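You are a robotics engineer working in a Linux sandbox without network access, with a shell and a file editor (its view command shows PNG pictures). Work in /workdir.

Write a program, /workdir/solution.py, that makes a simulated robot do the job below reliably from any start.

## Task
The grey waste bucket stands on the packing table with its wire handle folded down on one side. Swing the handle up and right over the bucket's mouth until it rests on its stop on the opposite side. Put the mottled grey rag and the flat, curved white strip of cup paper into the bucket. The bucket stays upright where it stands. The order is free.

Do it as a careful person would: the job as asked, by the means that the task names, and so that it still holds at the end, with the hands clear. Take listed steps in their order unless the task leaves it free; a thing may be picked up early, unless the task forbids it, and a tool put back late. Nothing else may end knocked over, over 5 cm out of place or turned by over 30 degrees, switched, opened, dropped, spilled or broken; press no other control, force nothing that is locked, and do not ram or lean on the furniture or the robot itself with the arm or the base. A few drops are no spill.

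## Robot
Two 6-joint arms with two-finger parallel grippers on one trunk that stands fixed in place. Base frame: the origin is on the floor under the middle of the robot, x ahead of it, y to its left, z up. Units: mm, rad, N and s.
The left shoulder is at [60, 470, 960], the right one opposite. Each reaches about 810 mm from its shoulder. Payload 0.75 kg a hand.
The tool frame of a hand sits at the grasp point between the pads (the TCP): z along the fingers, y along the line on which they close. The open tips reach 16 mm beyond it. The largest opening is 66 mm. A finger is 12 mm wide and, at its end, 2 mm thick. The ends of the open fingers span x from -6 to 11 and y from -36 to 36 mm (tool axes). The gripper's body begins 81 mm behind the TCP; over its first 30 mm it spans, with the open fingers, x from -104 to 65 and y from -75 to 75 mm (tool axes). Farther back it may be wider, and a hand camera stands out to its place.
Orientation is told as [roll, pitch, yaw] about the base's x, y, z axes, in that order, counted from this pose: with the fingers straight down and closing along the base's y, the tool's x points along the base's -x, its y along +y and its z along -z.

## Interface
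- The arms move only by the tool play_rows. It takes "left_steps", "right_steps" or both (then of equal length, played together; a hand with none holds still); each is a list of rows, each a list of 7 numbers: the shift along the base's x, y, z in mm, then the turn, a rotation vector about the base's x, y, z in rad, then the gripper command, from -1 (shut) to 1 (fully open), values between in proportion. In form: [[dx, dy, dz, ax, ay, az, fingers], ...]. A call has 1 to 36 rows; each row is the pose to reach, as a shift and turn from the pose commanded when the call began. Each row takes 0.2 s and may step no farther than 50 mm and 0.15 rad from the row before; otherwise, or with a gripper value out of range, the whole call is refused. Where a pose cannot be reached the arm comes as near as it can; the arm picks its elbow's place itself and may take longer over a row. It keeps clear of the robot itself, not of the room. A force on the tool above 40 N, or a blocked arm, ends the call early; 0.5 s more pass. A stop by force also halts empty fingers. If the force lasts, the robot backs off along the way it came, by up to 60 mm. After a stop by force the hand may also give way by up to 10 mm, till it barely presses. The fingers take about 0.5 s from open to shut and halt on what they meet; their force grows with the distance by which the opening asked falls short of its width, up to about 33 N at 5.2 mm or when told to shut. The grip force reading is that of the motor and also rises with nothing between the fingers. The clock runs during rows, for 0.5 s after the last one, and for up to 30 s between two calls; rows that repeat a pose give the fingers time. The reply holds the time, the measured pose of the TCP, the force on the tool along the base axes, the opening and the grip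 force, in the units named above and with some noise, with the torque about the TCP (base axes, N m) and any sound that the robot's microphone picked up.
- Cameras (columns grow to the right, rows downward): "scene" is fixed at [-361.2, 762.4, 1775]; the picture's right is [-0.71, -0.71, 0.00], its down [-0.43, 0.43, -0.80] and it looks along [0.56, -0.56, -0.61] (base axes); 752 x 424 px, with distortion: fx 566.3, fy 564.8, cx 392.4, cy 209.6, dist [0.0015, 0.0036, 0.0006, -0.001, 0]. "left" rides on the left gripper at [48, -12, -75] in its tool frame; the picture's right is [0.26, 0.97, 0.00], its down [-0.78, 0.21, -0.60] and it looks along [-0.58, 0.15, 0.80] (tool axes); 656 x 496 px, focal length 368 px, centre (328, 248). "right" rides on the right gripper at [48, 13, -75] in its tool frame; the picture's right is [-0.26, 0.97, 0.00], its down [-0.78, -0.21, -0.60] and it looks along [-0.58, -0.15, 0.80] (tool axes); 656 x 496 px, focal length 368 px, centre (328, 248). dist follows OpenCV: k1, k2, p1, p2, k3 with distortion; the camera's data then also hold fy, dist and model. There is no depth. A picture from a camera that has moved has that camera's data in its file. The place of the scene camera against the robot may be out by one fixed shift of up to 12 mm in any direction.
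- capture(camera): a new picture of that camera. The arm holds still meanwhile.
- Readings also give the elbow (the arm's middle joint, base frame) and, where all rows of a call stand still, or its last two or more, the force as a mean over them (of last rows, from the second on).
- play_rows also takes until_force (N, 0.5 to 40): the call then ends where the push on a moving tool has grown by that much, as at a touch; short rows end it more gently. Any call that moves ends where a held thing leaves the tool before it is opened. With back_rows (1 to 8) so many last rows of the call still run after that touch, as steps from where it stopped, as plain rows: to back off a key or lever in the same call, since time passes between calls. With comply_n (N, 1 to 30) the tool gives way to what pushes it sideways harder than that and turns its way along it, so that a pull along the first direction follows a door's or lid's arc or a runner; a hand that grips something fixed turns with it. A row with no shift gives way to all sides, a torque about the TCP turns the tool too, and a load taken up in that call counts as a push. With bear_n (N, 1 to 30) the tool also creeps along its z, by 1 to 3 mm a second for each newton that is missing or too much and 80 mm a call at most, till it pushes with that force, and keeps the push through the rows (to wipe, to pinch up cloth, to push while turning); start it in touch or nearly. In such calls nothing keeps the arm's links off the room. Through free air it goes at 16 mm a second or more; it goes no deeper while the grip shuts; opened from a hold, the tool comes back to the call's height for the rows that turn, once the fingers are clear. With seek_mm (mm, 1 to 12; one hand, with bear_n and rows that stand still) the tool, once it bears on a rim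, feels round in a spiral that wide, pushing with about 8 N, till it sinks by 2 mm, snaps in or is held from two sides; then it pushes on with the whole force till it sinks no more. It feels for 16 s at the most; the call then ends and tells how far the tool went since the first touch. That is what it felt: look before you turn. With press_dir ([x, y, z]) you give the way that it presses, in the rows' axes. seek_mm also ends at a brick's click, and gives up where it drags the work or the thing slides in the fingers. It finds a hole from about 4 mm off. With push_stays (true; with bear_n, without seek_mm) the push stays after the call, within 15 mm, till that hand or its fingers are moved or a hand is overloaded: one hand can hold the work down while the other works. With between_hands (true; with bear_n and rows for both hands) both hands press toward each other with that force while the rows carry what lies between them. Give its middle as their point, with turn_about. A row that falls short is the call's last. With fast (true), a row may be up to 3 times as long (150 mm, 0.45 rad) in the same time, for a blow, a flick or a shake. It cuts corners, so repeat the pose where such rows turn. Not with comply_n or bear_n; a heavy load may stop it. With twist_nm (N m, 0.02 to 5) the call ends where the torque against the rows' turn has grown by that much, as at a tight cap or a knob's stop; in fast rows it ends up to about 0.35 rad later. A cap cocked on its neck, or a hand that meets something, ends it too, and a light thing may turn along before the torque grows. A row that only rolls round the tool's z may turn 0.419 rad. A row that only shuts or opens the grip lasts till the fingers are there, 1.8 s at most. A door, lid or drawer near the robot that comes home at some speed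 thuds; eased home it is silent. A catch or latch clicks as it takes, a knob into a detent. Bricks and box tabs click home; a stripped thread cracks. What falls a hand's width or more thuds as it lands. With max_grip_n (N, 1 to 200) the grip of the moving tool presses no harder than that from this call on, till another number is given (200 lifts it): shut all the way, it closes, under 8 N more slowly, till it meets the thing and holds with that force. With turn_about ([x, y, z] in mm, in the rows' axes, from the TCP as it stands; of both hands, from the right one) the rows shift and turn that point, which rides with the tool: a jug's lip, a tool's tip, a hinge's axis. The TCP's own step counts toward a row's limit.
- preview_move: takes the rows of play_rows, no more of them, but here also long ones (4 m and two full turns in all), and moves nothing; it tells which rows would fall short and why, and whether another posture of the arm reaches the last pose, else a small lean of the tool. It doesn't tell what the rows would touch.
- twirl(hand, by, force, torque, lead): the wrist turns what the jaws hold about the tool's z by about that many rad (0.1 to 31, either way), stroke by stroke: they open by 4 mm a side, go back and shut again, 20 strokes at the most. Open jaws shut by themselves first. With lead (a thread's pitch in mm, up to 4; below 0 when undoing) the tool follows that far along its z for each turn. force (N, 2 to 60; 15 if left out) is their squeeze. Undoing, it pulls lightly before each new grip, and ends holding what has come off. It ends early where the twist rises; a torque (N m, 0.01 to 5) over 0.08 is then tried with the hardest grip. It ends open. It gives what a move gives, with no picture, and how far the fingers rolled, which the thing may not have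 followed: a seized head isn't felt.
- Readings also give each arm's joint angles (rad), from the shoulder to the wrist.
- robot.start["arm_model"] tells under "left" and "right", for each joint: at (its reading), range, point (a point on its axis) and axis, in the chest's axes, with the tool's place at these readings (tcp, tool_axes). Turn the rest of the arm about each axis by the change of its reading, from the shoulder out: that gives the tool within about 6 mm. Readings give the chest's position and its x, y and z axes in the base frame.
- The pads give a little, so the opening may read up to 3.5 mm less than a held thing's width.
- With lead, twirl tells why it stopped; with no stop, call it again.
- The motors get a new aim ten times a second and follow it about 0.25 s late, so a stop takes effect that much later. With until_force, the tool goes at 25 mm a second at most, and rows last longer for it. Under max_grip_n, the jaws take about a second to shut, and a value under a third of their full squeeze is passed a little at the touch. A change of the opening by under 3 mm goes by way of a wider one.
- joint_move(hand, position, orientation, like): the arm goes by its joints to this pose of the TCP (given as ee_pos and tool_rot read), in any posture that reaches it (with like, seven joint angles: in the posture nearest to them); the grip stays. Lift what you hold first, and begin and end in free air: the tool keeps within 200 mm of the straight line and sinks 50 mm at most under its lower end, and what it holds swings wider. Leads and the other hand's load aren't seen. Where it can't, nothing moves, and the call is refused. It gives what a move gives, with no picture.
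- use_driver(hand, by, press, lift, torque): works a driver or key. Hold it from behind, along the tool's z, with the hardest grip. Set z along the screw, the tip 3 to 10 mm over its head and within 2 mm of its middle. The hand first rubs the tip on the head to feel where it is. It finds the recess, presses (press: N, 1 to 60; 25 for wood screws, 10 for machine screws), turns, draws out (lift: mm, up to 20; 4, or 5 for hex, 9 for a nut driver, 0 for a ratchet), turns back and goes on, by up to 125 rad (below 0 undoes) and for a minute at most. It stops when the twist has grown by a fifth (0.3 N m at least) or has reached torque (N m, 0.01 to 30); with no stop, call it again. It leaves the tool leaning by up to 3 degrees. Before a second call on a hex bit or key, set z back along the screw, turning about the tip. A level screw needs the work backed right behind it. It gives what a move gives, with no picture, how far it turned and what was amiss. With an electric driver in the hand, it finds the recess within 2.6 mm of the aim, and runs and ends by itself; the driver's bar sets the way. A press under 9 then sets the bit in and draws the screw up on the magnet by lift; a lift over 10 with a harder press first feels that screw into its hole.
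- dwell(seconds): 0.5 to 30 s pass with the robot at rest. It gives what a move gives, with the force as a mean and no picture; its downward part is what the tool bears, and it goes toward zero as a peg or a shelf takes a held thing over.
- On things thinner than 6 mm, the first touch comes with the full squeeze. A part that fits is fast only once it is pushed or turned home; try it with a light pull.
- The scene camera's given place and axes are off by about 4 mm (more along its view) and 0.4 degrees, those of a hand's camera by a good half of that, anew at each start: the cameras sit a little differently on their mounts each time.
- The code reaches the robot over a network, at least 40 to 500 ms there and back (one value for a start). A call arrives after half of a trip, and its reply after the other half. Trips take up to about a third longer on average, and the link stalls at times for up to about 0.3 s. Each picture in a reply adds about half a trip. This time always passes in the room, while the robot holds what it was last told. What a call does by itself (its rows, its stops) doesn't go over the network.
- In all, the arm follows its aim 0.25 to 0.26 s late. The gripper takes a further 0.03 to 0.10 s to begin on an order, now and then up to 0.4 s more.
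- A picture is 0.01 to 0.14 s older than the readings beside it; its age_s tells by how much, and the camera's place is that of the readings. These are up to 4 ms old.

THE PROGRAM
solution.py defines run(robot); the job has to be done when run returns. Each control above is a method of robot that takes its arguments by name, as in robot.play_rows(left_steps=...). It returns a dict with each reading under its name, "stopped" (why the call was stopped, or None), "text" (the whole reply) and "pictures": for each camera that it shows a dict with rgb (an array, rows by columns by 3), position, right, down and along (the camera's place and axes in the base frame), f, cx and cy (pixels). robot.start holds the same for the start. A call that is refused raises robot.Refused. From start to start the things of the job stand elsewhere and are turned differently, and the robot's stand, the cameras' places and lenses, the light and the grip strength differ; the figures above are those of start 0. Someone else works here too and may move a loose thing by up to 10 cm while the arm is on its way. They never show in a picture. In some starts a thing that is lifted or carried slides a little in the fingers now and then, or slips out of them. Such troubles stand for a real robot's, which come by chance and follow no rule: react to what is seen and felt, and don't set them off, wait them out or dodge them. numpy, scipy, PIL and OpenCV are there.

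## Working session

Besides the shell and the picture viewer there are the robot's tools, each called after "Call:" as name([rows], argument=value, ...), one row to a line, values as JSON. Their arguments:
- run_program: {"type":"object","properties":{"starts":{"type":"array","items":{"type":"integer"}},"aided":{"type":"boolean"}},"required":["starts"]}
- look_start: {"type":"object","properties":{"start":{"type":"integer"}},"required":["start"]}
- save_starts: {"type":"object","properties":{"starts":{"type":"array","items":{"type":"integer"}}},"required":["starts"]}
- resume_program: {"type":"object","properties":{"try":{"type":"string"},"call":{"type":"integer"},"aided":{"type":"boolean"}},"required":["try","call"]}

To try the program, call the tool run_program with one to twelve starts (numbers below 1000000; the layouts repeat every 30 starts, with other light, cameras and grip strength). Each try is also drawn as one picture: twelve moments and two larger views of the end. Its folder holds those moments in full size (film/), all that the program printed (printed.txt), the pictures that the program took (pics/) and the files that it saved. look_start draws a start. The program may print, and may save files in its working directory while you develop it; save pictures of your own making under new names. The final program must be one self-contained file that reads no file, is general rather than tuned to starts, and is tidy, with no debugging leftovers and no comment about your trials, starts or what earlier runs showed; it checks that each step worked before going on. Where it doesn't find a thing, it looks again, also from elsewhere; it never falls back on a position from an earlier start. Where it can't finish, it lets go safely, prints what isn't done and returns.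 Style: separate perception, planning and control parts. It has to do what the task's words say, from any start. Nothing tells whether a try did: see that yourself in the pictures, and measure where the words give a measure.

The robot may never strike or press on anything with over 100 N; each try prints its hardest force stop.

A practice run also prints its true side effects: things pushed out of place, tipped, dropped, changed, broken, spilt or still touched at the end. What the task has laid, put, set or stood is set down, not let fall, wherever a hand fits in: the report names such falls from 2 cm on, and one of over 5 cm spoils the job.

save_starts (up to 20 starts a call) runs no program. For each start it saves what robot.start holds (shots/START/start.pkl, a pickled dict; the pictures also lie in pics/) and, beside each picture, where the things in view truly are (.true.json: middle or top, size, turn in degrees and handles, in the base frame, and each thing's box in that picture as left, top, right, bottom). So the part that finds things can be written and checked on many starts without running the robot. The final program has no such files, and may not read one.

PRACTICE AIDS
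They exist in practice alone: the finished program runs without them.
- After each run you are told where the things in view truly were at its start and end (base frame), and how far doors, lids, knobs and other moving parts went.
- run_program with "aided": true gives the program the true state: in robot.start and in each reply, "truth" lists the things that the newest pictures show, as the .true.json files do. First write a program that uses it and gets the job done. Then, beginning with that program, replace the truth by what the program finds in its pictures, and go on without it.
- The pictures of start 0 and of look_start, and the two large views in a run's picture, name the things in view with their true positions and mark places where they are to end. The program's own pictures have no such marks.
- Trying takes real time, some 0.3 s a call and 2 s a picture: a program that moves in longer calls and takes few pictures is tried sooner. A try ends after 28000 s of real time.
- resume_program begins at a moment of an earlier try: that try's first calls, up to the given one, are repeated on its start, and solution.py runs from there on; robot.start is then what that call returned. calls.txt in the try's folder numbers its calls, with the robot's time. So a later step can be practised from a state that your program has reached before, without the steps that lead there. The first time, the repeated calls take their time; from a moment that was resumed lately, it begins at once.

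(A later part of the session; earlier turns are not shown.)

```bash
cd /workdir/dev; cat parts/a_base.py parts/b_see.py
```

```text
"""Swing the waste bucket's handle over, then put the rag and the paper strip in.

Units are mm and rad, in the robot's base frame unless a name says otherwise.
The file has four parts: models, perception, planning and control.
"""
import itertools
from collections import namedtuple

import cv2
import numpy as np
from scipy import ndimage
from scipy.optimize import least_squares
from scipy.signal import fftconvolve
from scipy.spatial.transform import Rotation
from scipy.stats import skew

# =============================================================================
# Models: geometry, the robot, the things of the job
# =============================================================================

X, Y, Z = np.eye(3)
DOWN = np.diag([-1.0, 1.0, -1.0])        # tool axes at roll = pitch = yaw = 0


def unit(v):
    return np.asarray(v, float) / np.linalg.norm(v)


def turn(vector):
    return Rotation.from_rotvec(vector).as_matrix()


def turn_vector(matrix):
    return Rotation.from_matrix(matrix).as_rotvec()


def about_z(angle):
    c, s = np.cos(angle), np.sin(angle)
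    return np.array([[c, -s, 0], [s, c, 0], [0, 0, 1]])


def about_y(angle):
    c, s = np.cos(angle), np.sin(angle)
    return np.array([[c, 0, s], [0, 1, 0], [-s, 0, c]])


def level(angle):
    """The horizontal unit vector with this heading."""
    return np.array([np.cos(angle), np.sin(angle), 0.0])


def wrap(angle):
    return (angle + np.pi) % (2 * np.pi) - np.pi


def axes_from(z, y):
    """Axes with this z, and with y as near to the given one as it can be."""
    z = unit(z)
    y = unit(y - z * np.dot(y, z))
    return np.column_stack([np.cross(y, z), y, z])


class Pose(namedtuple("Pose", "p R")):
    """A frame: its origin, and its axes as the columns of R."""

    def place(self, points):
        return self.p + np.asarray(points, float) @ self.R.T

    def local(self, points):
        return (np.asarray(points, float) - self.p) @ self.R

    def __matmul__(self, other):
        return Pose(self.place(other.p), self.R @ other.R)

    def inverse(self):
        return Pose(-self.p @ self.R, self.R.T)

    def shifted(self, shift):
        return Pose(self.p + shift, self.R)

    def spun(self, angle):
        """The frame after a turn about its own z."""
        return Pose(self.p, self.R @ about_z(angle))

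    def toward(self, other, share):
        return Pose(self.p + share * (other.p - self.p),
                    turn(share * turn_vector(other.R @ self.R.T)) @ self.R)

    def line_to(self, other, step=15.0, angle=0.08):
        """Evenly spaced poses from here (left out) to the other pose."""
        need = max(np.linalg.norm(other.p - self.p) / step,
                   np.linalg.norm(turn_vector(other.R @ self.R.T)) / angle)
        count = max(1, int(np.ceil(need)))
        return [self.toward(other, k / count) for k in range(1, count + 1)]


# ---- the arms ---------------------------------------------------------------

SIDES = ("left", "right")
SHOULDER = {"left": np.array([60.0, 470, 960]), "right": np.array([60.0, -470, 960])}
JOINT_SIGN = {"left": np.array([-1, 1, 1, -1, 1, -1]), "right": np.ones(6)}
UPPER_ARM, FOREARM, WRIST_TO_TCP, ELBOW_BEND = 305.9, 300.0, 200.0, 0.1974
JOINT_LOW = np.array([-3.054, -1.815, 0.035, -3.054, -1.8326, -3.054])
JOINT_HIGH = np.array([3.054, 1.2217, 3.1067, 3.054, 2.199, 3.054])
REST = np.array([0.0, -0.335, 1.585, 0.0, 1.9, 0.0])
FULL_OPENING = 66.0
TIP_Z, TIP_X = 16.0, (-4.0, 9.0)         # the edge of a fingertip in tool axes
# Each hand's camera, and its line of sight through the wide gap between the fingers, in tool axes.
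EYE = {"left": np.array([48.0, -12.5, -75]), "right": np.array([48.0, 12.5, -75])}
GAZE = {"left": unit([-0.70, 0.185, 0.69]), "right": unit([-0.70, -0.185, 0.69])}


def arm_chain(side, q):
    """Elbow, wrist and tool pose at these joint angles."""
    heading = about_z(q[0])
    elbow = SHOULDER[side] + heading @ about_y(q[1] + ELBOW_BEND)[:, 2] * UPPER_ARM
    forearm = heading @ about_y(q[1] + q[2])
    wrist = elbow + forearm[:, 2] * FOREARM
    axes = forearm @ about_z(q[3]) @ about_y(q[4]) @ about_z(q[5])
    return elbow, wrist, Pose(wrist + axes[:, 2] * WRIST_TO_TCP, axes)


def tool_pose(side, q):
    return arm_chain(side, q)[2]


def postures(side, pose):
    """The joint angles (none, one or two sets) that put the tool at this pose."""
    reach = pose.p - pose.R[:, 2] * WRIST_TO_TCP - SHOULDER[side]
    length = np.linalg.norm(reach)
    if not 60 < length < UPPER_ARM + FOREARM:
        return []
    heading = np.arctan2(reach[1], reach[0])
    slope = np.arctan2(np.hypot(*reach[:2]), reach[2])
    excess = UPPER_ARM ** 2 - FOREARM ** 2
    upper = slope - np.arccos((length ** 2 + excess) / (2 * UPPER_ARM * length))
    fore = slope + np.arccos((length ** 2 - excess) / (2 * FOREARM * length))
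    rest = (about_z(heading) @ about_y(fore)).T @ pose.R
    bend = np.arccos(np.clip(rest[2, 2], -1, 1))
    first, last = np.arctan2(rest[1, 2], rest[0, 2]), np.arctan2(rest[2, 1], -rest[2, 0])
    wrists = (first, bend, last), (wrap(first + np.pi), -bend, wrap(last + np.pi))
    found = [np.array([heading, upper - ELBOW_BEND, fore - upper + ELBOW_BEND, *w]) for w in wrists]
    return [q for q in found if joint_room(q) > 0]


def joint_room(q):
    return min((q - JOINT_LOW).min(), (JOINT_HIGH - q).min())


def box_points(x, y, z, counts):
    return np.array(list(itertools.product(*(np.linspace(*span, n) for span, n in zip((x, y, z), counts)))))


HAND_BODY = np.vstack([
    box_points((-28, 28), (-77, 77), (-102, -60), (3, 7, 2)),       # finger rail
    box_points((-108, -60), (-23, 23), (-125, -80), (3, 3, 2)),     # bracket
    box_points((45, 65), (-24, 24), (-92, -70), (2, 3, 2)),         # camera
    box_points((-33, 33), (-35, 35), (-225, -110), (3, 3, 5))])     # wrist


def finger_points(opening):
    """Points on the two wedge-shaped fingers, in tool axes."""
    points = []
    for share in np.linspace(0, 1, 5):
        for x in (TIP_X[0] - 12 * share, TIP_X[1] + 16 * share):
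            for y in (opening / 2, opening / 2 + 2 + 25 * share):
                points += [(x, sign * y, TIP_Z - 71 * share) for sign in (-1, 1)]
    return np.array(points)


# ---- the table and the things on it -----------------------------------------

TABLE_Z = 750.0
TABLE_SPAN = ((150.0, 700.0), (-620.0, 620.0))       # the part of it that the arms serve
PLATFORM_EDGE, PLATFORM_TOP = 160.0, 900.0           # the robot's platform overhangs the table

# The paper's frame lies in the middle of the strip: x runs along it, y away from the centre of its arc.
PAPER_RADIUS, PAPER_WIDTH, PAPER_ARC = 196.0, 56.0, np.radians(44)
PAPER_AREA, RAG_AREA = PAPER_RADIUS * PAPER_ARC * PAPER_WIDTH, 140.0 ** 2

# The bucket's frame lies in the middle of the handle's hinge line: z is up, y
# runs along that line and x points to the side where the handle starts.
HINGE_Z = 995.0
RIM_TOP, RIM_OUTER, RIM_INNER = 21.0, 140.0, 131.0
# Circles of the bucket that show as edges, as (radius, height).
CREST, LIP, LEDGE, FLOOR = (136.2, 20.7), (140.0, 16.0), (135.3, 11.5), (101.5, -241.0)
SPOUT_REACH, SPOUT_WIDTH = 9.5, 0.26                 # a bulge of the rim, square to the hinge line
WIRE_RADIUS, WIRE_THICKNESS = 145.6, 4.0
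GRIP_LENGTH, GRIP_RADIUS = 90.0, 10.5                # the white roller in the middle of the wire
HANDLE_REACH = WIRE_RADIUS + GRIP_RADIUS
FIRST_STOP, LAST_STOP = np.radians(-3), np.radians(183)  # the handle's swing on its two stops


def paper_point(angle, outward=0.0):
    """A point of the strip, by its angle along the arc and its distance from the middle line."""
    angle, radius = np.broadcast_arrays(angle, PAPER_RADIUS + np.asarray(outward))
    return np.stack([radius * np.sin(angle), radius * np.cos(angle) - PAPER_RADIUS, 0 * angle], -1)


def handle_point(swing, along):
    """A point of the wire; swing counts from the starting side, along from the hinge at -y."""
    out = WIRE_RADIUS * np.sin(along)
    return np.stack([out * np.cos(swing), -WIRE_RADIUS * np.cos(along), out * np.sin(swing)], -1)


def circle(radius, height, bearings, spout=None):
    """Points on a circle of the bucket, which bulges at the spout's bearing if that is given."""
    if spout is not None:
        radius = radius + SPOUT_REACH * np.exp(-(wrap(bearings - spout) / SPOUT_WIDTH) ** 2)
    return np.stack([radius * np.cos(bearings), radius * np.sin(bearings), np.full_like(bearings, height)], -1)
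# =============================================================================
# Perception
# =============================================================================

# What the open fingers hide of the left hand's picture; the right one is its mirror image.
FINGER_OUTLINES = ([(0, 145), (211, 134), (209, 165), (10, 496), (0, 496)],
                   [(458, 197), (656, 315), (656, 496), (497, 496), (446, 220)])


class View:
    """A picture together with its camera."""

    def __init__(self, picture, side=None):
        self.side = side
        self.rgb = np.asarray(picture["rgb"])[..., :3].astype(np.float32)
        self.frame = Pose(np.array(picture["position"], float),
                          np.column_stack([picture["right"], picture["down"], picture["along"]]))
        self.focal = np.array([picture["f"], picture.get("fy") or picture["f"]], float)
        self.centre = np.array([picture["cx"], picture["cy"]], float)
        self.dist = np.array(picture["dist"], float) if picture.get("dist") is not None else None
        self.free = np.ones(self.rgb.shape[:2], np.uint8)
        if side:
            cv2.fillPoly(self.free, [np.array(outline) for outline in FINGER_OUTLINES], 0)
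            self.free = cv2.erode(self.free, np.ones((23, 23), np.uint8))[:, ::1 if side == "left" else -1]
        self.free[:3] = self.free[-3:] = self.free[:, :3] = self.free[:, -3:] = 0
        self._blurred = ndimage.gaussian_filter(np.log(self.rgb.mean(2) + 12), 0.8)

    def blank(self, points):
        """Ignore the part of the picture that a convex thing with these points covers."""
        local = self.frame.local(points)
        outline = self.pixels(local[local[:, 2] > 15]).astype(np.int32)
        if len(outline):
            self.free = cv2.fillConvexPoly(self.free.copy(), cv2.convexHull(outline), 0)

    def pixels(self, local):
        """Where points, given in the camera's frame, lie in the picture."""
        flat = local[..., :2] / np.maximum(local[..., 2:], 1.0)
        if self.dist is not None:
            k1, k2, p1, p2, k3 = self.dist
            x, y = flat[..., 0], flat[..., 1]
            r = np.minimum(x * x + y * y, 2.0)
            gain = 1 + r * (k1 + r * (k2 + r * k3))
            flat = np.stack([x * gain + 2 * p1 * x * y + p2 * (r + 2 * x * x),
                             y * gain + 2 * p2 * x * y + p1 * (r + 2 * y * y)], -1)
        return flat * self.focal + self.centre

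    def project(self, points):
        return self.pixels(self.frame.local(points))

    def shows(self, pixels):
        rows, columns = self.free.shape
        return self.free[np.clip(pixels[..., 1], 0, rows - 1).astype(int),
                         np.clip(pixels[..., 0], 0, columns - 1).astype(int)] > 0

    def colours(self, points):
        """The log colours at these points, and whether the picture shows them."""
        local = self.frame.local(points)
        pixels = self.pixels(local).astype(np.float32)
        shown = self.shows(pixels) & (local[..., 2] > 1)
        return np.log(cv2.remap(self.rgb, pixels, None, cv2.INTER_LINEAR) + 4), shown

    def brightness(self, pixels):
        """Log brightness at these places, so that differences are contrasts."""
        return ndimage.map_coordinates(self._blurred, [pixels[..., 1], pixels[..., 0]], order=1, mode="nearest")


# ---- fitting a model to the edges in a picture ------------------------------
# A mark is a short piece of an expected edge or bright line. Its sign is +1 if
# the picture gets brighter toward tangent x (direction to the camera), -1 if it
# gets darker, and 0 for a bright line of the given width.

Marks = namedtuple("Marks", "points tangents signs widths")
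PROFILE_STEP = 0.5


def marks_on(curve, where, sign=0, width=0.0):
    points = curve(where)
    tangents = curve(where + 1e-3) - points
    return Marks(points, tangents / np.linalg.norm(tangents, axis=-1, keepdims=True),
                 np.full(len(points), sign), np.full(len(points), width))


def joined(*groups):
    return Marks(*(np.concatenate(field) for field in zip(*groups)))


def chosen(marks, keep):
    return Marks(*(field[keep] for field in marks))


def profiles(view, marks, pose, reach):
    """For each mark: its place, its normal, and how well each spot along that normal suits it."""
    points = pose.place(marks.points)
    place = view.project(points)
    along = view.project(points + marks.tangents @ pose.R.T) - place
    normal = along[:, ::-1] * [-1, 1] / (np.linalg.norm(along, axis=1, keepdims=True) + 1e-9)
    half = marks.widths / 2 * view.focal[0] / np.linalg.norm(points - view.frame.p, axis=1)
    offsets = np.arange(-reach, reach + 0.1, PROFILE_STEP)

    def sample(shift):
        spots = place[:, None] + (offsets + np.reshape(shift, (-1, 1)))[..., None] * normal[:, None]
        return view.brightness(spots)

    before, after = sample(-half - 1.3), sample(half + 1.3)
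    middle = (sample(-half / 2) + sample(0.0) + sample(half / 2)) / 3
    signs = marks.signs[:, None]
    contrast = np.where(signs == 0, middle - (before + after) / 2 - np.abs(after - before) / 4, signs * (after - before))
    peak = (contrast >= np.roll(contrast, 1, 1)) & (contrast > np.roll(contrast, -1, 1)) & (contrast > 0)
    peak[:, [0, -1]] = False
    shown = view.shows(place[:, None] + offsets[:, None] * normal[:, None])
    return place, normal, np.tanh(contrast / 0.2) ** 2 * peak * shown


def widened(suits, blur):
    spread = np.arange(-int(2 * blur / PROFILE_STEP), int(2 * blur / PROFILE_STEP) + 1) * PROFILE_STEP / blur
    return np.maximum(ndimage.grey_dilation(suits, structure=-0.25 * spread[None] ** 2, mode="constant"), 0)


def support(view, marks, pose, blur=1.2, least=30):
    """How well the picture bears out the marks that it can show (0 to 1); fewer than least count for less."""
    place, _, suits = profiles(view, marks, pose, np.ceil(2 * blur) + 1)
    scores = widened(suits, blur)[view.shows(place), suits.shape[1] // 2]
    return scores.sum() / max(len(scores), least)


def nudged(pose, change, pivot):
    """The pose after a turn about the pivot (change[:3]) and a shift (change[3:])."""
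    return Pose(pivot + turn(change[:3]) @ (pose.p - pivot) + change[3:], turn(change[:3]) @ pose.R)


def fit_pose(view, model, guess, pivot, spread, seed=0):
    """Search round the guess for the pose at which the model's marks suit the picture best.

    model(pose) gives the marks that can be seen at that pose. Spread holds the
    expected errors of the guess: three turns about the pivot, then three shifts.
< truncated lines 346-456 >
...oints)
    return np.hypot(at[..., 0], at[..., 1])


def body_marks(eye, spout):
    """The edges of the bucket's body that the eye can see."""
    outward = circle(1, 0, AROUND) @ eye - CREST[0]
    slope = np.degrees(np.arctan2(eye[2] - CREST[1], outward))     # under 90: seen from outside
    floor = marks_on(lambda a: circle(*FLOOR, a), AROUND[::2], -1)
    return joined(marks_on(lambda a: circle(*CREST, a, spout), AROUND, +1),
                  marks_on(lambda a: circle(*LIP, a, spout), AROUND[slope < 70], -1),
                  marks_on(lambda a: circle(*LEDGE, a, spout), AROUND[slope > 120], -1),
                  chosen(floor, sight_radius(floor.points, eye, RIM_TOP) < RIM_INNER - 3))


def handle_marks(eye, swing):
    """The wire and the roller's outline, where the bucket neither hides them nor shows like edges."""
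    middle = handle_point(swing, np.pi / 2)
    across = GRIP_RADIUS * unit(np.cross(Y, eye - middle))
    spots = np.linspace(-0.4, 0.4, 12) * GRIP_LENGTH
    marks = joined(marks_on(lambda a: handle_point(swing, a), np.radians(np.r_[10:68:2.5, 112.5:171:2.5]),
                            0, WIRE_THICKNESS),
                   marks_on(lambda t: middle + across + t[:, None] * Y, spots, -1),
                   marks_on(lambda t: middle - across + t[:, None] * Y, spots, +1))
    radii = np.array([sight_radius(marks.points, eye, height) for height in (LEDGE[1], RIM_TOP)])
    on_rim = (radii.max(0) > RIM_INNER - 2) & (radii.min(0) < RIM_OUTER + 2.5)
    return chosen(marks, ~on_rim & ~hidden_by_bucket(marks.points, eye))


def bucket_model(view, spout, swings=(FIRST_STOP, LAST_STOP)):
    """The marks of the body and of a handle at each of these swings, as a function of the bucket's pose."""
    def model(pose):
        eye = pose.local(view.frame.p)
        return joined(body_marks(eye, spout), *(handle_marks(eye, swing) for swing in swings))

    return model


def fit_bucket(view, guess, spout, spread, pivot, swings=(FIRST_STOP, LAST_STOP)):
    """The bucket's pose near the guess, and how well the picture bears its body out (0 to 1)."""
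    pose = best_fit(view, bucket_model(view, spout, swings), guess, pivot, spread)
    return pose, support(view, body_marks(pose.local(view.frame.p), spout), pose)


def plane_grid(spans, height, cell):
    """Points on a level plane, as rows of equal x."""
    x, y = np.meshgrid(*(np.arange(*span, cell) for span in spans), indexing="ij")
    return np.stack([x, y, np.full_like(x, height)], -1)


def rim_candidates(view, count=3, cell=2.5):
    """The places where a view from above shows a ring of edges of the rim's size."""
    grid = plane_grid(((50, 850), (-450, 550)), HINGE_Z + RIM_TOP, cell)
    colours, shown = view.colours(grid)
    dx, dy = np.gradient(ndimage.gaussian_filter(colours.mean(2), 0.7))
    size = np.hypot(dx, dy)
    edges = ((dx + 1j * dy) / (size + 1e-6)) ** 2 * np.tanh(size / 0.04) * ndimage.binary_erosion(shown, iterations=2)
    span = np.arange(-64, 65) * cell
    spoke = span[:, None] + 1j * span
    ring = np.exp(-((np.abs(spoke) - CREST[0]) / 7) ** 2 - 2j * np.angle(spoke))
    votes = fftconvolve(edges, ring, mode="same").real
    peaks = np.argwhere(votes == ndimage.maximum_filter(votes, 9))
    peaks = peaks[np.argsort(-votes[tuple(peaks.T)])[:count]]
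    return [grid[tuple(peak)] - RIM_TOP * Z for peak in peaks]


def search_bucket(view, axes):
    """The pose of the bucket's body in a view from above, or None. Its turn about its axis is taken from axes."""
    pose, sure = max((fit_bucket(view, Pose(spot, axes), None, doubt(0.035, 6), spot) for spot in rim_candidates(view)),
                     key=lambda fit: fit[1])
    note('   search %.2f' % sure)
    if sure < FAIR_FIT:
        return None
    # The bright wire on the near side can pass for the rim of a bucket that leans toward the eye.
    leaning_back = np.r_[0.035 * unit(np.cross(view.frame.p - pose.p, Z)), 0, 0, 0]
    outer, inner = (fit_pose(view, bucket_model(view, None), guess, guess.p, doubt(0.008, 2))
                    for guess in (pose, nudged(pose, leaning_back, pose.place(FLOOR[1] * Z))))
    note('   inner %.0f/%.0f %.1f' % (inner[1], outer[1], np.degrees(np.linalg.norm(turn_vector(inner[0].R @ outer[0].R.T)))))
    return inner[0] if inner[1] > 0.92 * outer[1] else outer[0]


def find_spout(view, body):
    """The body's pose turned so that the spout lies at -x, and how sure that is (up to 1).

    The rim is unrolled; its edges run straight there, except on the spout's flanks.
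    """
    bearings, radii = np.radians(np.arange(360.0)), np.arange(126, 144, 0.5)
    colours, shown = view.colours(body.place([circle(r, CREST[1], bearings) for r in radii]))
    edges = ndimage.gaussian_filter(colours.mean(2), (1.2, 0.7), order=(1, 0), mode=("nearest", "wrap"))
    outward, along = np.gradient(edges, radii, np.degrees(bearings))
    slope = np.clip(-(along * outward).sum(0) / ((outward ** 2).sum(0) + 1e-5), -0.8, 0.8)
    expected = np.gradient(np.linalg.norm(circle(CREST[0], 0, bearings, np.pi), axis=1))
    fits = [(shown.all(0) * (slope ** 2 - (slope - np.roll(expected, k)) ** 2)).sum() for k in range(360)]
    return body.spun(bearings[np.argmax(fits)]), max(fits) / (expected ** 2).sum()


def handle_shows(view, bucket, swing):
    """Whether the view shows the handle at this swing."""
    note('   handle %.0f: %.2f' % (np.degrees(swing), support(view, handle_marks(bucket.local(view.frame.p), swing), bucket, 2.0, 16)))
    return support(view, handle_marks(bucket.local(view.frame.p), swing), bucket, 2.0, 16) > 0.26


# ---- the rag and the paper --------------------------------------------------

CELL = 2.0


def disc(radius):
    size = 2 * int(radius / CELL) + 1
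    return cv2.getStructuringElement(cv2.MORPH_ELLIPSE, (size, size))


def patches(mask, least_area, most_area=np.inf):
    labels, count = ndimage.label(mask)
    sizes = np.bincount(labels.ravel(), minlength=count + 1) * CELL ** 2
    return [labels == k for k in np.argsort(-sizes) if k and least_area <= sizes[k] <= most_area]


def tints(colours):
    """How cyan and how green log colours are."""
    red, green, blue = np.moveaxis(colours, -1, 0)
    return np.stack([(green + blue) / 2 - red, green - (red + blue) / 2], -1)


class TableMap:
    """What a view shows of the table round a spot, as if from straight above."""

    def __init__(self, view, bucket, spot, bare_tint=None):
        self.view = view
        spans = [(max(low, middle - 320), min(high, middle + 320)) for (low, high), middle in zip(TABLE_SPAN, spot)]
        self.points = plane_grid(spans, TABLE_Z, CELL)
        colours, self.shown = view.colours(self.points)
        self.shown &= ~self.covered(view.frame.p, bucket)
        self.light = colours.mean(2)
        self.grain = np.abs(ndimage.gaussian_filter(self.light, 1.2) - ndimage.gaussian_filter(self.light, 4))
        tint = tints(ndimage.gaussian_filter(colours, (1.5, 1.5, 0)))
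        if bare_tint is None:
            bare_tint = np.median(tint[self.shown], axis=0) if self.shown.any() else np.zeros(2)
        self.bare_tint, self.tint = bare_tint, tint - bare_tint
        smooth = ndimage.gaussian_filter(self.light, 0.7)
        darkest = cv2.erode(np.where(self.shown, smooth, 9), disc(42))
        self.whiteness = (smooth - cv2.dilate(darkest * self.shown, disc(42))) * self.shown

    def cells(self, points):
        """The (row, column) under each point, as floats."""
        return (np.asarray(points)[..., :2] - self.points[0, 0, :2]) / CELL

    def covered(self, eye, bucket):
        """The cells that the bucket or the platform hides from the eye."""
        def cast(points):
            return eye + (points - eye) * ((eye[2] - TABLE_Z) / np.maximum(eye[2] - points[..., 2:], 30))

        outline = bucket.place(np.vstack([circle(WIRE_RADIUS + 12, 0, AROUND), circle(RIM_OUTER, RIM_TOP, AROUND),
                                          circle(FLOOR[0] + 8, TABLE_Z - HINGE_Z, AROUND)]))
        mask = np.zeros(self.points.shape[:2], np.uint8)
        cv2.fillConvexPoly(mask, cv2.convexHull(self.cells(cast(outline))[:, ::-1].astype(np.int32)), 1)
        return (mask > 0) | (self.points[..., 0] < cast(np.array([PLATFORM_EDGE, 0, PLATFORM_TOP]))[0])

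    def rag_coloured(self):
        cyan, green = np.moveaxis(self.tint, -1, 0)
        return self.shown & (cyan > 0.03) & (cyan < 0.14) & (cyan + 3 * green > 0.05)

    def clutter_distance(self, thing):
        """For each cell, how far away the nearest cup or tool is; the thing's own cells do not count."""
        other = (self.whiteness > 0.5) | (self.tint[..., 0] > 0.2)
        other &= self.shown & ~cv2.dilate(thing.astype(np.uint8), disc(8)).astype(bool)
        other = cv2.morphologyEx(other.astype(np.uint8), cv2.MORPH_OPEN, disc(7))
        return np.minimum(cv2.distanceTransform(1 - other, cv2.DIST_L2, 5) * CELL, 500)


Lying = namedtuple("Lying", "table mask pose")       # a thing as it was found on the table


def border(patch, inner, outer):
    """The cells between these distances outside a patch."""
    distance = ndimage.distance_transform_edt(~patch) * CELL
    return (distance > inner) & (distance <= outer)


def is_rag(table, patch):
    """Whether a bluish patch has dark mottles, is paler than its surroundings and lies on bare table."""
    inside, around = ndimage.binary_erosion(patch, iterations=3), border(patch, 11, 22) & table.shown
    bare = (np.abs(table.tint[..., 0]) < 0.025) & (table.grain < 0.03)
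    return (around.any() and bare[around].mean() > 0.3 and np.median(table.grain[inside]) > 0.018
            and skew((table.light - ndimage.gaussian_filter(table.light, 4))[inside]) < -0.2
            and np.median(table.light[inside]) > np.median(table.light[around]))


def find_rag(table):
    """The rag, spread out or crumpled; or None."""
    mask = cv2.morphologyEx(table.rag_coloured().astype(np.uint8), cv2.MORPH_CLOSE, disc(5))
    for patch in patches(cv2.morphologyEx(mask, cv2.MORPH_OPEN, disc(9)), 0.22 * RAG_AREA, 1.6 * RAG_AREA):
        if is_rag(table, patch):
            return Lying(table, patch, Pose(table.points[patch].mean(0), np.eye(3)))
    return None


def recheck_rag(view, bucket, rag, spot):
    """The rag's pose if it still lies under the spot, else None."""
    table = TableMap(view, bucket, spot, rag.table.bare_tint)
    near = table.shown & (np.linalg.norm(table.points[..., :2] - spot[:2], axis=-1) < 28)
    return rag.pose if near.sum() < 40 or table.rag_coloured()[near].mean() > 0.45 else None


def paper_marks():
    angles, across = np.linspace(-0.47, 0.47, 26) * PAPER_ARC, np.linspace(-0.4, 0.4, 10) * PAPER_WIDTH
    return joined(*(marks for sign in (-1, 1) for marks in (
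        marks_on(lambda a: paper_point(a, sign * PAPER_WIDTH / 2), angles, sign),
        marks_on(lambda t: paper_point(sign * PAPER_ARC / 2, t), across, -sign))))


def fit_flat_paper(view, guess, shift):
    """The pose of the flat strip near the guess, or None."""
    marks = paper_marks()
    pose = best_fit(view, lambda _: marks, guess, guess.p, np.array([0.012, 0.012, 0.05, shift, shift, 4]))
    return Pose(pose.p, axes_from(Z, pose.R[:, 1])) if support(view, marks, pose) > 0.6 else None


def strip_frame(points):
    """The paper's frame for a bowed band of points."""
    middle = points.mean(0)
    along, across, _ = np.linalg.svd(points - middle, full_matrices=False)[2]
    bow = np.polyfit((points - middle) @ along, (points - middle) @ across, 2)[0]
    axes = axes_from(Z, -np.sign(bow) * across)
    return Pose(middle + 3.5 * axes[:, 1], axes)


def is_creased_paper(table, patch, pose):
    """Whether a white patch is wholly in view, of the strip's size, plain and sharply bounded."""
    length, width, _ = np.ptp(pose.local(table.points[patch]), axis=0)
    inside, around = ndimage.binary_erosion(patch, iterations=3), border(patch, 4, 8)
    return (145 < length < 185 and 35 < width < 80 and table.shown[around].mean() > 0.9
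            and np.std((table.light - ndimage.gaussian_filter(table.light, 1.5))[inside]) < 0.02
            and np.median(table.light[inside]) > np.percentile(table.light[around], 80) + 0.25)


def find_paper(table):
    """The white strip, flat or creased by an earlier grasp; or None."""
    masks = (cv2.morphologyEx((table.whiteness > least).astype(np.uint8), cv2.MORPH_OPEN, disc(7))
             for least in (0.5, 0.35, 0.22))
    found = [(patch, strip_frame(table.points[patch]))
             for mask in masks for patch in patches(mask, 0.5 * PAPER_AREA, 1.5 * PAPER_AREA)]
    for patch, guess in found:
        pose = fit_flat_paper(table.view, guess, 6)
        if pose is not None:
            return Lying(table, patch, pose)
    for patch, pose in found:
        if is_creased_paper(table, patch, pose):
            return Lying(table, patch, pose)
    return None


def recheck_paper(view, bucket, paper, spot):
    """The strip's pose if it still lies about where it lay, else None."""
    pose = fit_flat_paper(view, paper.pose, 5) or fit_flat_paper(view, paper.pose, 14)
    if pose is not None:
        return pose
    table = TableMap(view, bucket, spot)
    along, across, _ = np.moveaxis((table.points - spot) @ paper.pose.R, -1, 0)
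    band = across[(table.whiteness > 0.3) & (np.abs(along) < 15) & (np.abs(across) < 45)]
    note('   band', len(band) * CELL ** 2, np.std(band) if len(band) else 0)
    if len(band) * CELL ** 2 < 10 * PAPER_WIDTH or np.std(band) > 0.33 * PAPER_WIDTH:
        return None
    return paper.pose.shifted(band.mean() * paper.pose.R[:, 1])


# ---- what lies in the bucket ------------------------------------------------

def bucket_inside(view, bucket):
    """Log brightness of the inside as seen from above, with masks of all that shows of it and of its floor."""
    grid = plane_grid([(-180, 180)] * 2, FLOOR[1], CELL)
    colours, shown = view.colours(bucket.place(grid))
    shown &= sight_radius(grid, bucket.local(view.frame.p), RIM_TOP) < RIM_INNER - 8
    floor = shown & (np.hypot(grid[..., 0], grid[..., 1]) < FLOOR[0] - 12)
    return ndimage.gaussian_filter(colours.mean(2), 0.8), shown, floor


def rag_in_bucket(view, bucket):
    """Whether dark mottles and folds show on the bucket's smooth floor."""
    light, _, floor = bucket_inside(view, bucket)
    mottles = floor & (cv2.morphologyEx(light, cv2.MORPH_BLACKHAT, disc(12)) > 0.08)
    note('   mottles', mottles.sum() * CELL ** 2, floor.sum() * CELL ** 2)
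    return mottles.sum() * CELL ** 2 > 400


def paper_in_bucket(view, bucket):
    """Whether something much whiter than the bucket's floor shows inside it."""
    light, shown, floor = bucket_inside(view, bucket)
    if not floor.any():
        return False
    white = shown & (light > np.median(light[floor]) + 0.2) & (cv2.morphologyEx(light, cv2.MORPH_TOPHAT, disc(42)) > 0.25)
    note('   white', white.sum() * CELL ** 2)
    return bool(patches(white, 0.18 * PAPER_AREA))
```

```bash
cd /workdir/dev; sed -n 130,250p parts/b_see.py
```

```text
def fit_pose(view, model, guess, pivot, spread, seed=0):
    """Search round the guess for the pose at which the model's marks suit the picture best.

    model(pose) gives the marks that can be seen at that pose. Spread holds the
    expected errors of the guess: three turns about the pivot, then three shifts.
    """
    rng = np.random.default_rng(seed)
    found, width = np.zeros(6), 1.0
    for _ in range(3):
        pose = nudged(guess, found * spread, pivot)
        marks = model(pose)
        marks = chosen(marks, view.shows(view.project(pose.place(marks.points))))
        if len(marks.points) < 12:
            return pose, 0.0
        place = view.project(pose.place(marks.points))
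        slopes = np.array([view.project(nudged(guess, (found + 0.01 * axis) * spread, pivot).place(marks.points))
                           - place for axis in np.eye(6)]) / 0.01
        reach = np.ceil(np.clip(1.6 * width * np.median(np.linalg.norm(slopes, axis=(0, 2))) + 5, 7, 60))
        _, normal, suits = profiles(view, marks, pose, reach)
        slopes = (slopes * normal).sum(-1)
        trials = found + width * rng.normal(size=(2500, 6))
        trials[0] = found
        for blur in np.geomspace(max(reach / 7, 1.2), 0.8, 9):
            table = np.pad(widened(suits, blur), ((0, 0), (1, 1)))
            spots = np.clip(np.rint(((trials - found) @ slopes + reach) / PROFILE_STEP) + 1, 0, table.shape[1] - 1)
            merit = table[np.arange(len(table)), spots.astype(int)].sum(1) - 0.6 * (trials ** 2).sum(1)
            order = np.argsort(-merit)[:60]
            best = trials[order]
            pick = rng.integers(0, len(best), (3, 900))
            trials = np.vstack([best, best[pick[0]] + 0.5 * (best[pick[1]] - best[pick[2]])
                                + 0.006 * rng.normal(size=(900, 6))])
        found, width = best[0], width / 3
    return nudged(guess, found * spread, pivot), merit[order[0]]


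def best_fit(view, model, guess, pivot, spread):
    return max((fit_pose(view, model, guess, pivot, spread, seed) for seed in range(3)), key=lambda fit: fit[1])[0]


def doubt(angle, shift):
    """A spread for fit_pose."""
    return np.array([angle] * 3 + [shift] * 3, float)


# ---- the robot's own errors -------------------------------------------------

def fingertip_marks():
    """The outline of the two open fingertips against a brighter background, in tool axes."""
    outline = np.array([(14.2, 41.2, -5.5), (9.0, 35, 16.5), (9.0, 33, 16.5), (-0.7, 33, 16.5), (-4.7, 33, -5.5)])
    groups = []
    for sign, first in itertools.product((-1, 1), (0, 2, 3)):
        a, b = outline[first:first + 2] * [1, sign, 1]
        groups.append(marks_on(lambda t: a + t[:, None] * (b - a), np.linspace(0.15, 0.85, 8), sign))
    return joined(*groups)


def find_fingers(picture, tool):
    """How far from their nominal place the open fingers show in a hand's picture, in tool axes; or None."""
    view, marks = View(picture), fingertip_marks()
    seen, merit = fit_pose(view, lambda _: marks, tool, view.frame.p, doubt(0.002, 2.0))
    return tool.local(seen.p) if merit > 0.5 * len(marks.points) else None


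# The bucket's pose in tool axes, seen at these joint readings; unmoved since the sighting before, or not.
Sighting = namedtuple("Sighting", "side angles seen unmoved")


class Calibration:
    """The offsets of both arms' joint readings.

    They are learned from sightings of the bucket, which is level, has a known
    height and mostly stands where it stood at the sighting before.
    """

    SPREAD = np.array([0.02, 0.02, 0.02, 0.05, 0.04, 0.04])

    def __init__(self):
        self.offsets = {side: np.zeros(6) for side in SIDES}     # true angles less their readings
        self.sightings = []

    def misfit(self, values, sightings):
        offsets = dict(zip(SIDES, values.reshape(2, 6)))
        rows, before = [offsets[side] / self.SPREAD for side in SIDES], None
        for side, angles, seen, unmoved in sightings:
            bucket = tool_pose(side, angles + offsets[side]) @ seen
            distance = np.linalg.norm(seen.p - EYE[side])
            rows += [bucket.R[:2, 2] / 0.007, (bucket.p[2:] - HINGE_Z) / (0.5 + 0.012 * distance)]
            if unmoved and before is not None:
                rows.append((bucket.p - before.p)[:2] / (2 + 0.004 * distance))
            before = bucket
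        return np.concatenate(rows)

    def add(self, side, angles, seen):
        options = [self.sightings + [Sighting(side, angles, seen, unmoved)] for unmoved in (False, True)]
        fits = [least_squares(self.misfit, np.concatenate([self.offsets[side] for side in SIDES]), args=(option,),
                              loss="soft_l1", f_scale=2.0, x_scale=0.01, ftol=1e-4) for option in options]
        unmoved = int(fits[1].cost < fits[0].cost + 5)
        self.sightings, self.offsets = options[unmoved], dict(zip(SIDES, fits[unmoved].x.reshape(2, 6)))


# ---- the bucket -------------------------------------------------------------

AROUND = np.radians(np.arange(-180, 180, 3.0))
FAIR_FIT, GOOD_FIT, SURE_FIT = 0.4, 0.5, 0.72


def hidden_by_bucket(points, eye):
    """Which points outside the bucket it hides from the eye; all in the bucket's frame."""
    line = points[:, None] + np.linspace(0, 1, 40)[:, None] ** 2 * (eye - points)[:, None]
    wall = np.interp(line[..., 2], (FLOOR[1], 10, LIP[1], RIM_TOP), (FLOOR[0], 134, LIP[0], CREST[0]))
    return ((np.hypot(line[..., 0], line[..., 1]) < wall) & (line[..., 2] < RIM_TOP)).any(1)


def sight_radius(points, eye, height):
    """How far from the bucket's axis the lines of sight through the points pass at this height."""
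    at = points + ((height - points[..., 2]) / (eye[2] - points[..., 2]))[..., None] * (eye - points)
    return np.hypot(at[..., 0], at[..., 1])


def body_marks(eye, spout):
```

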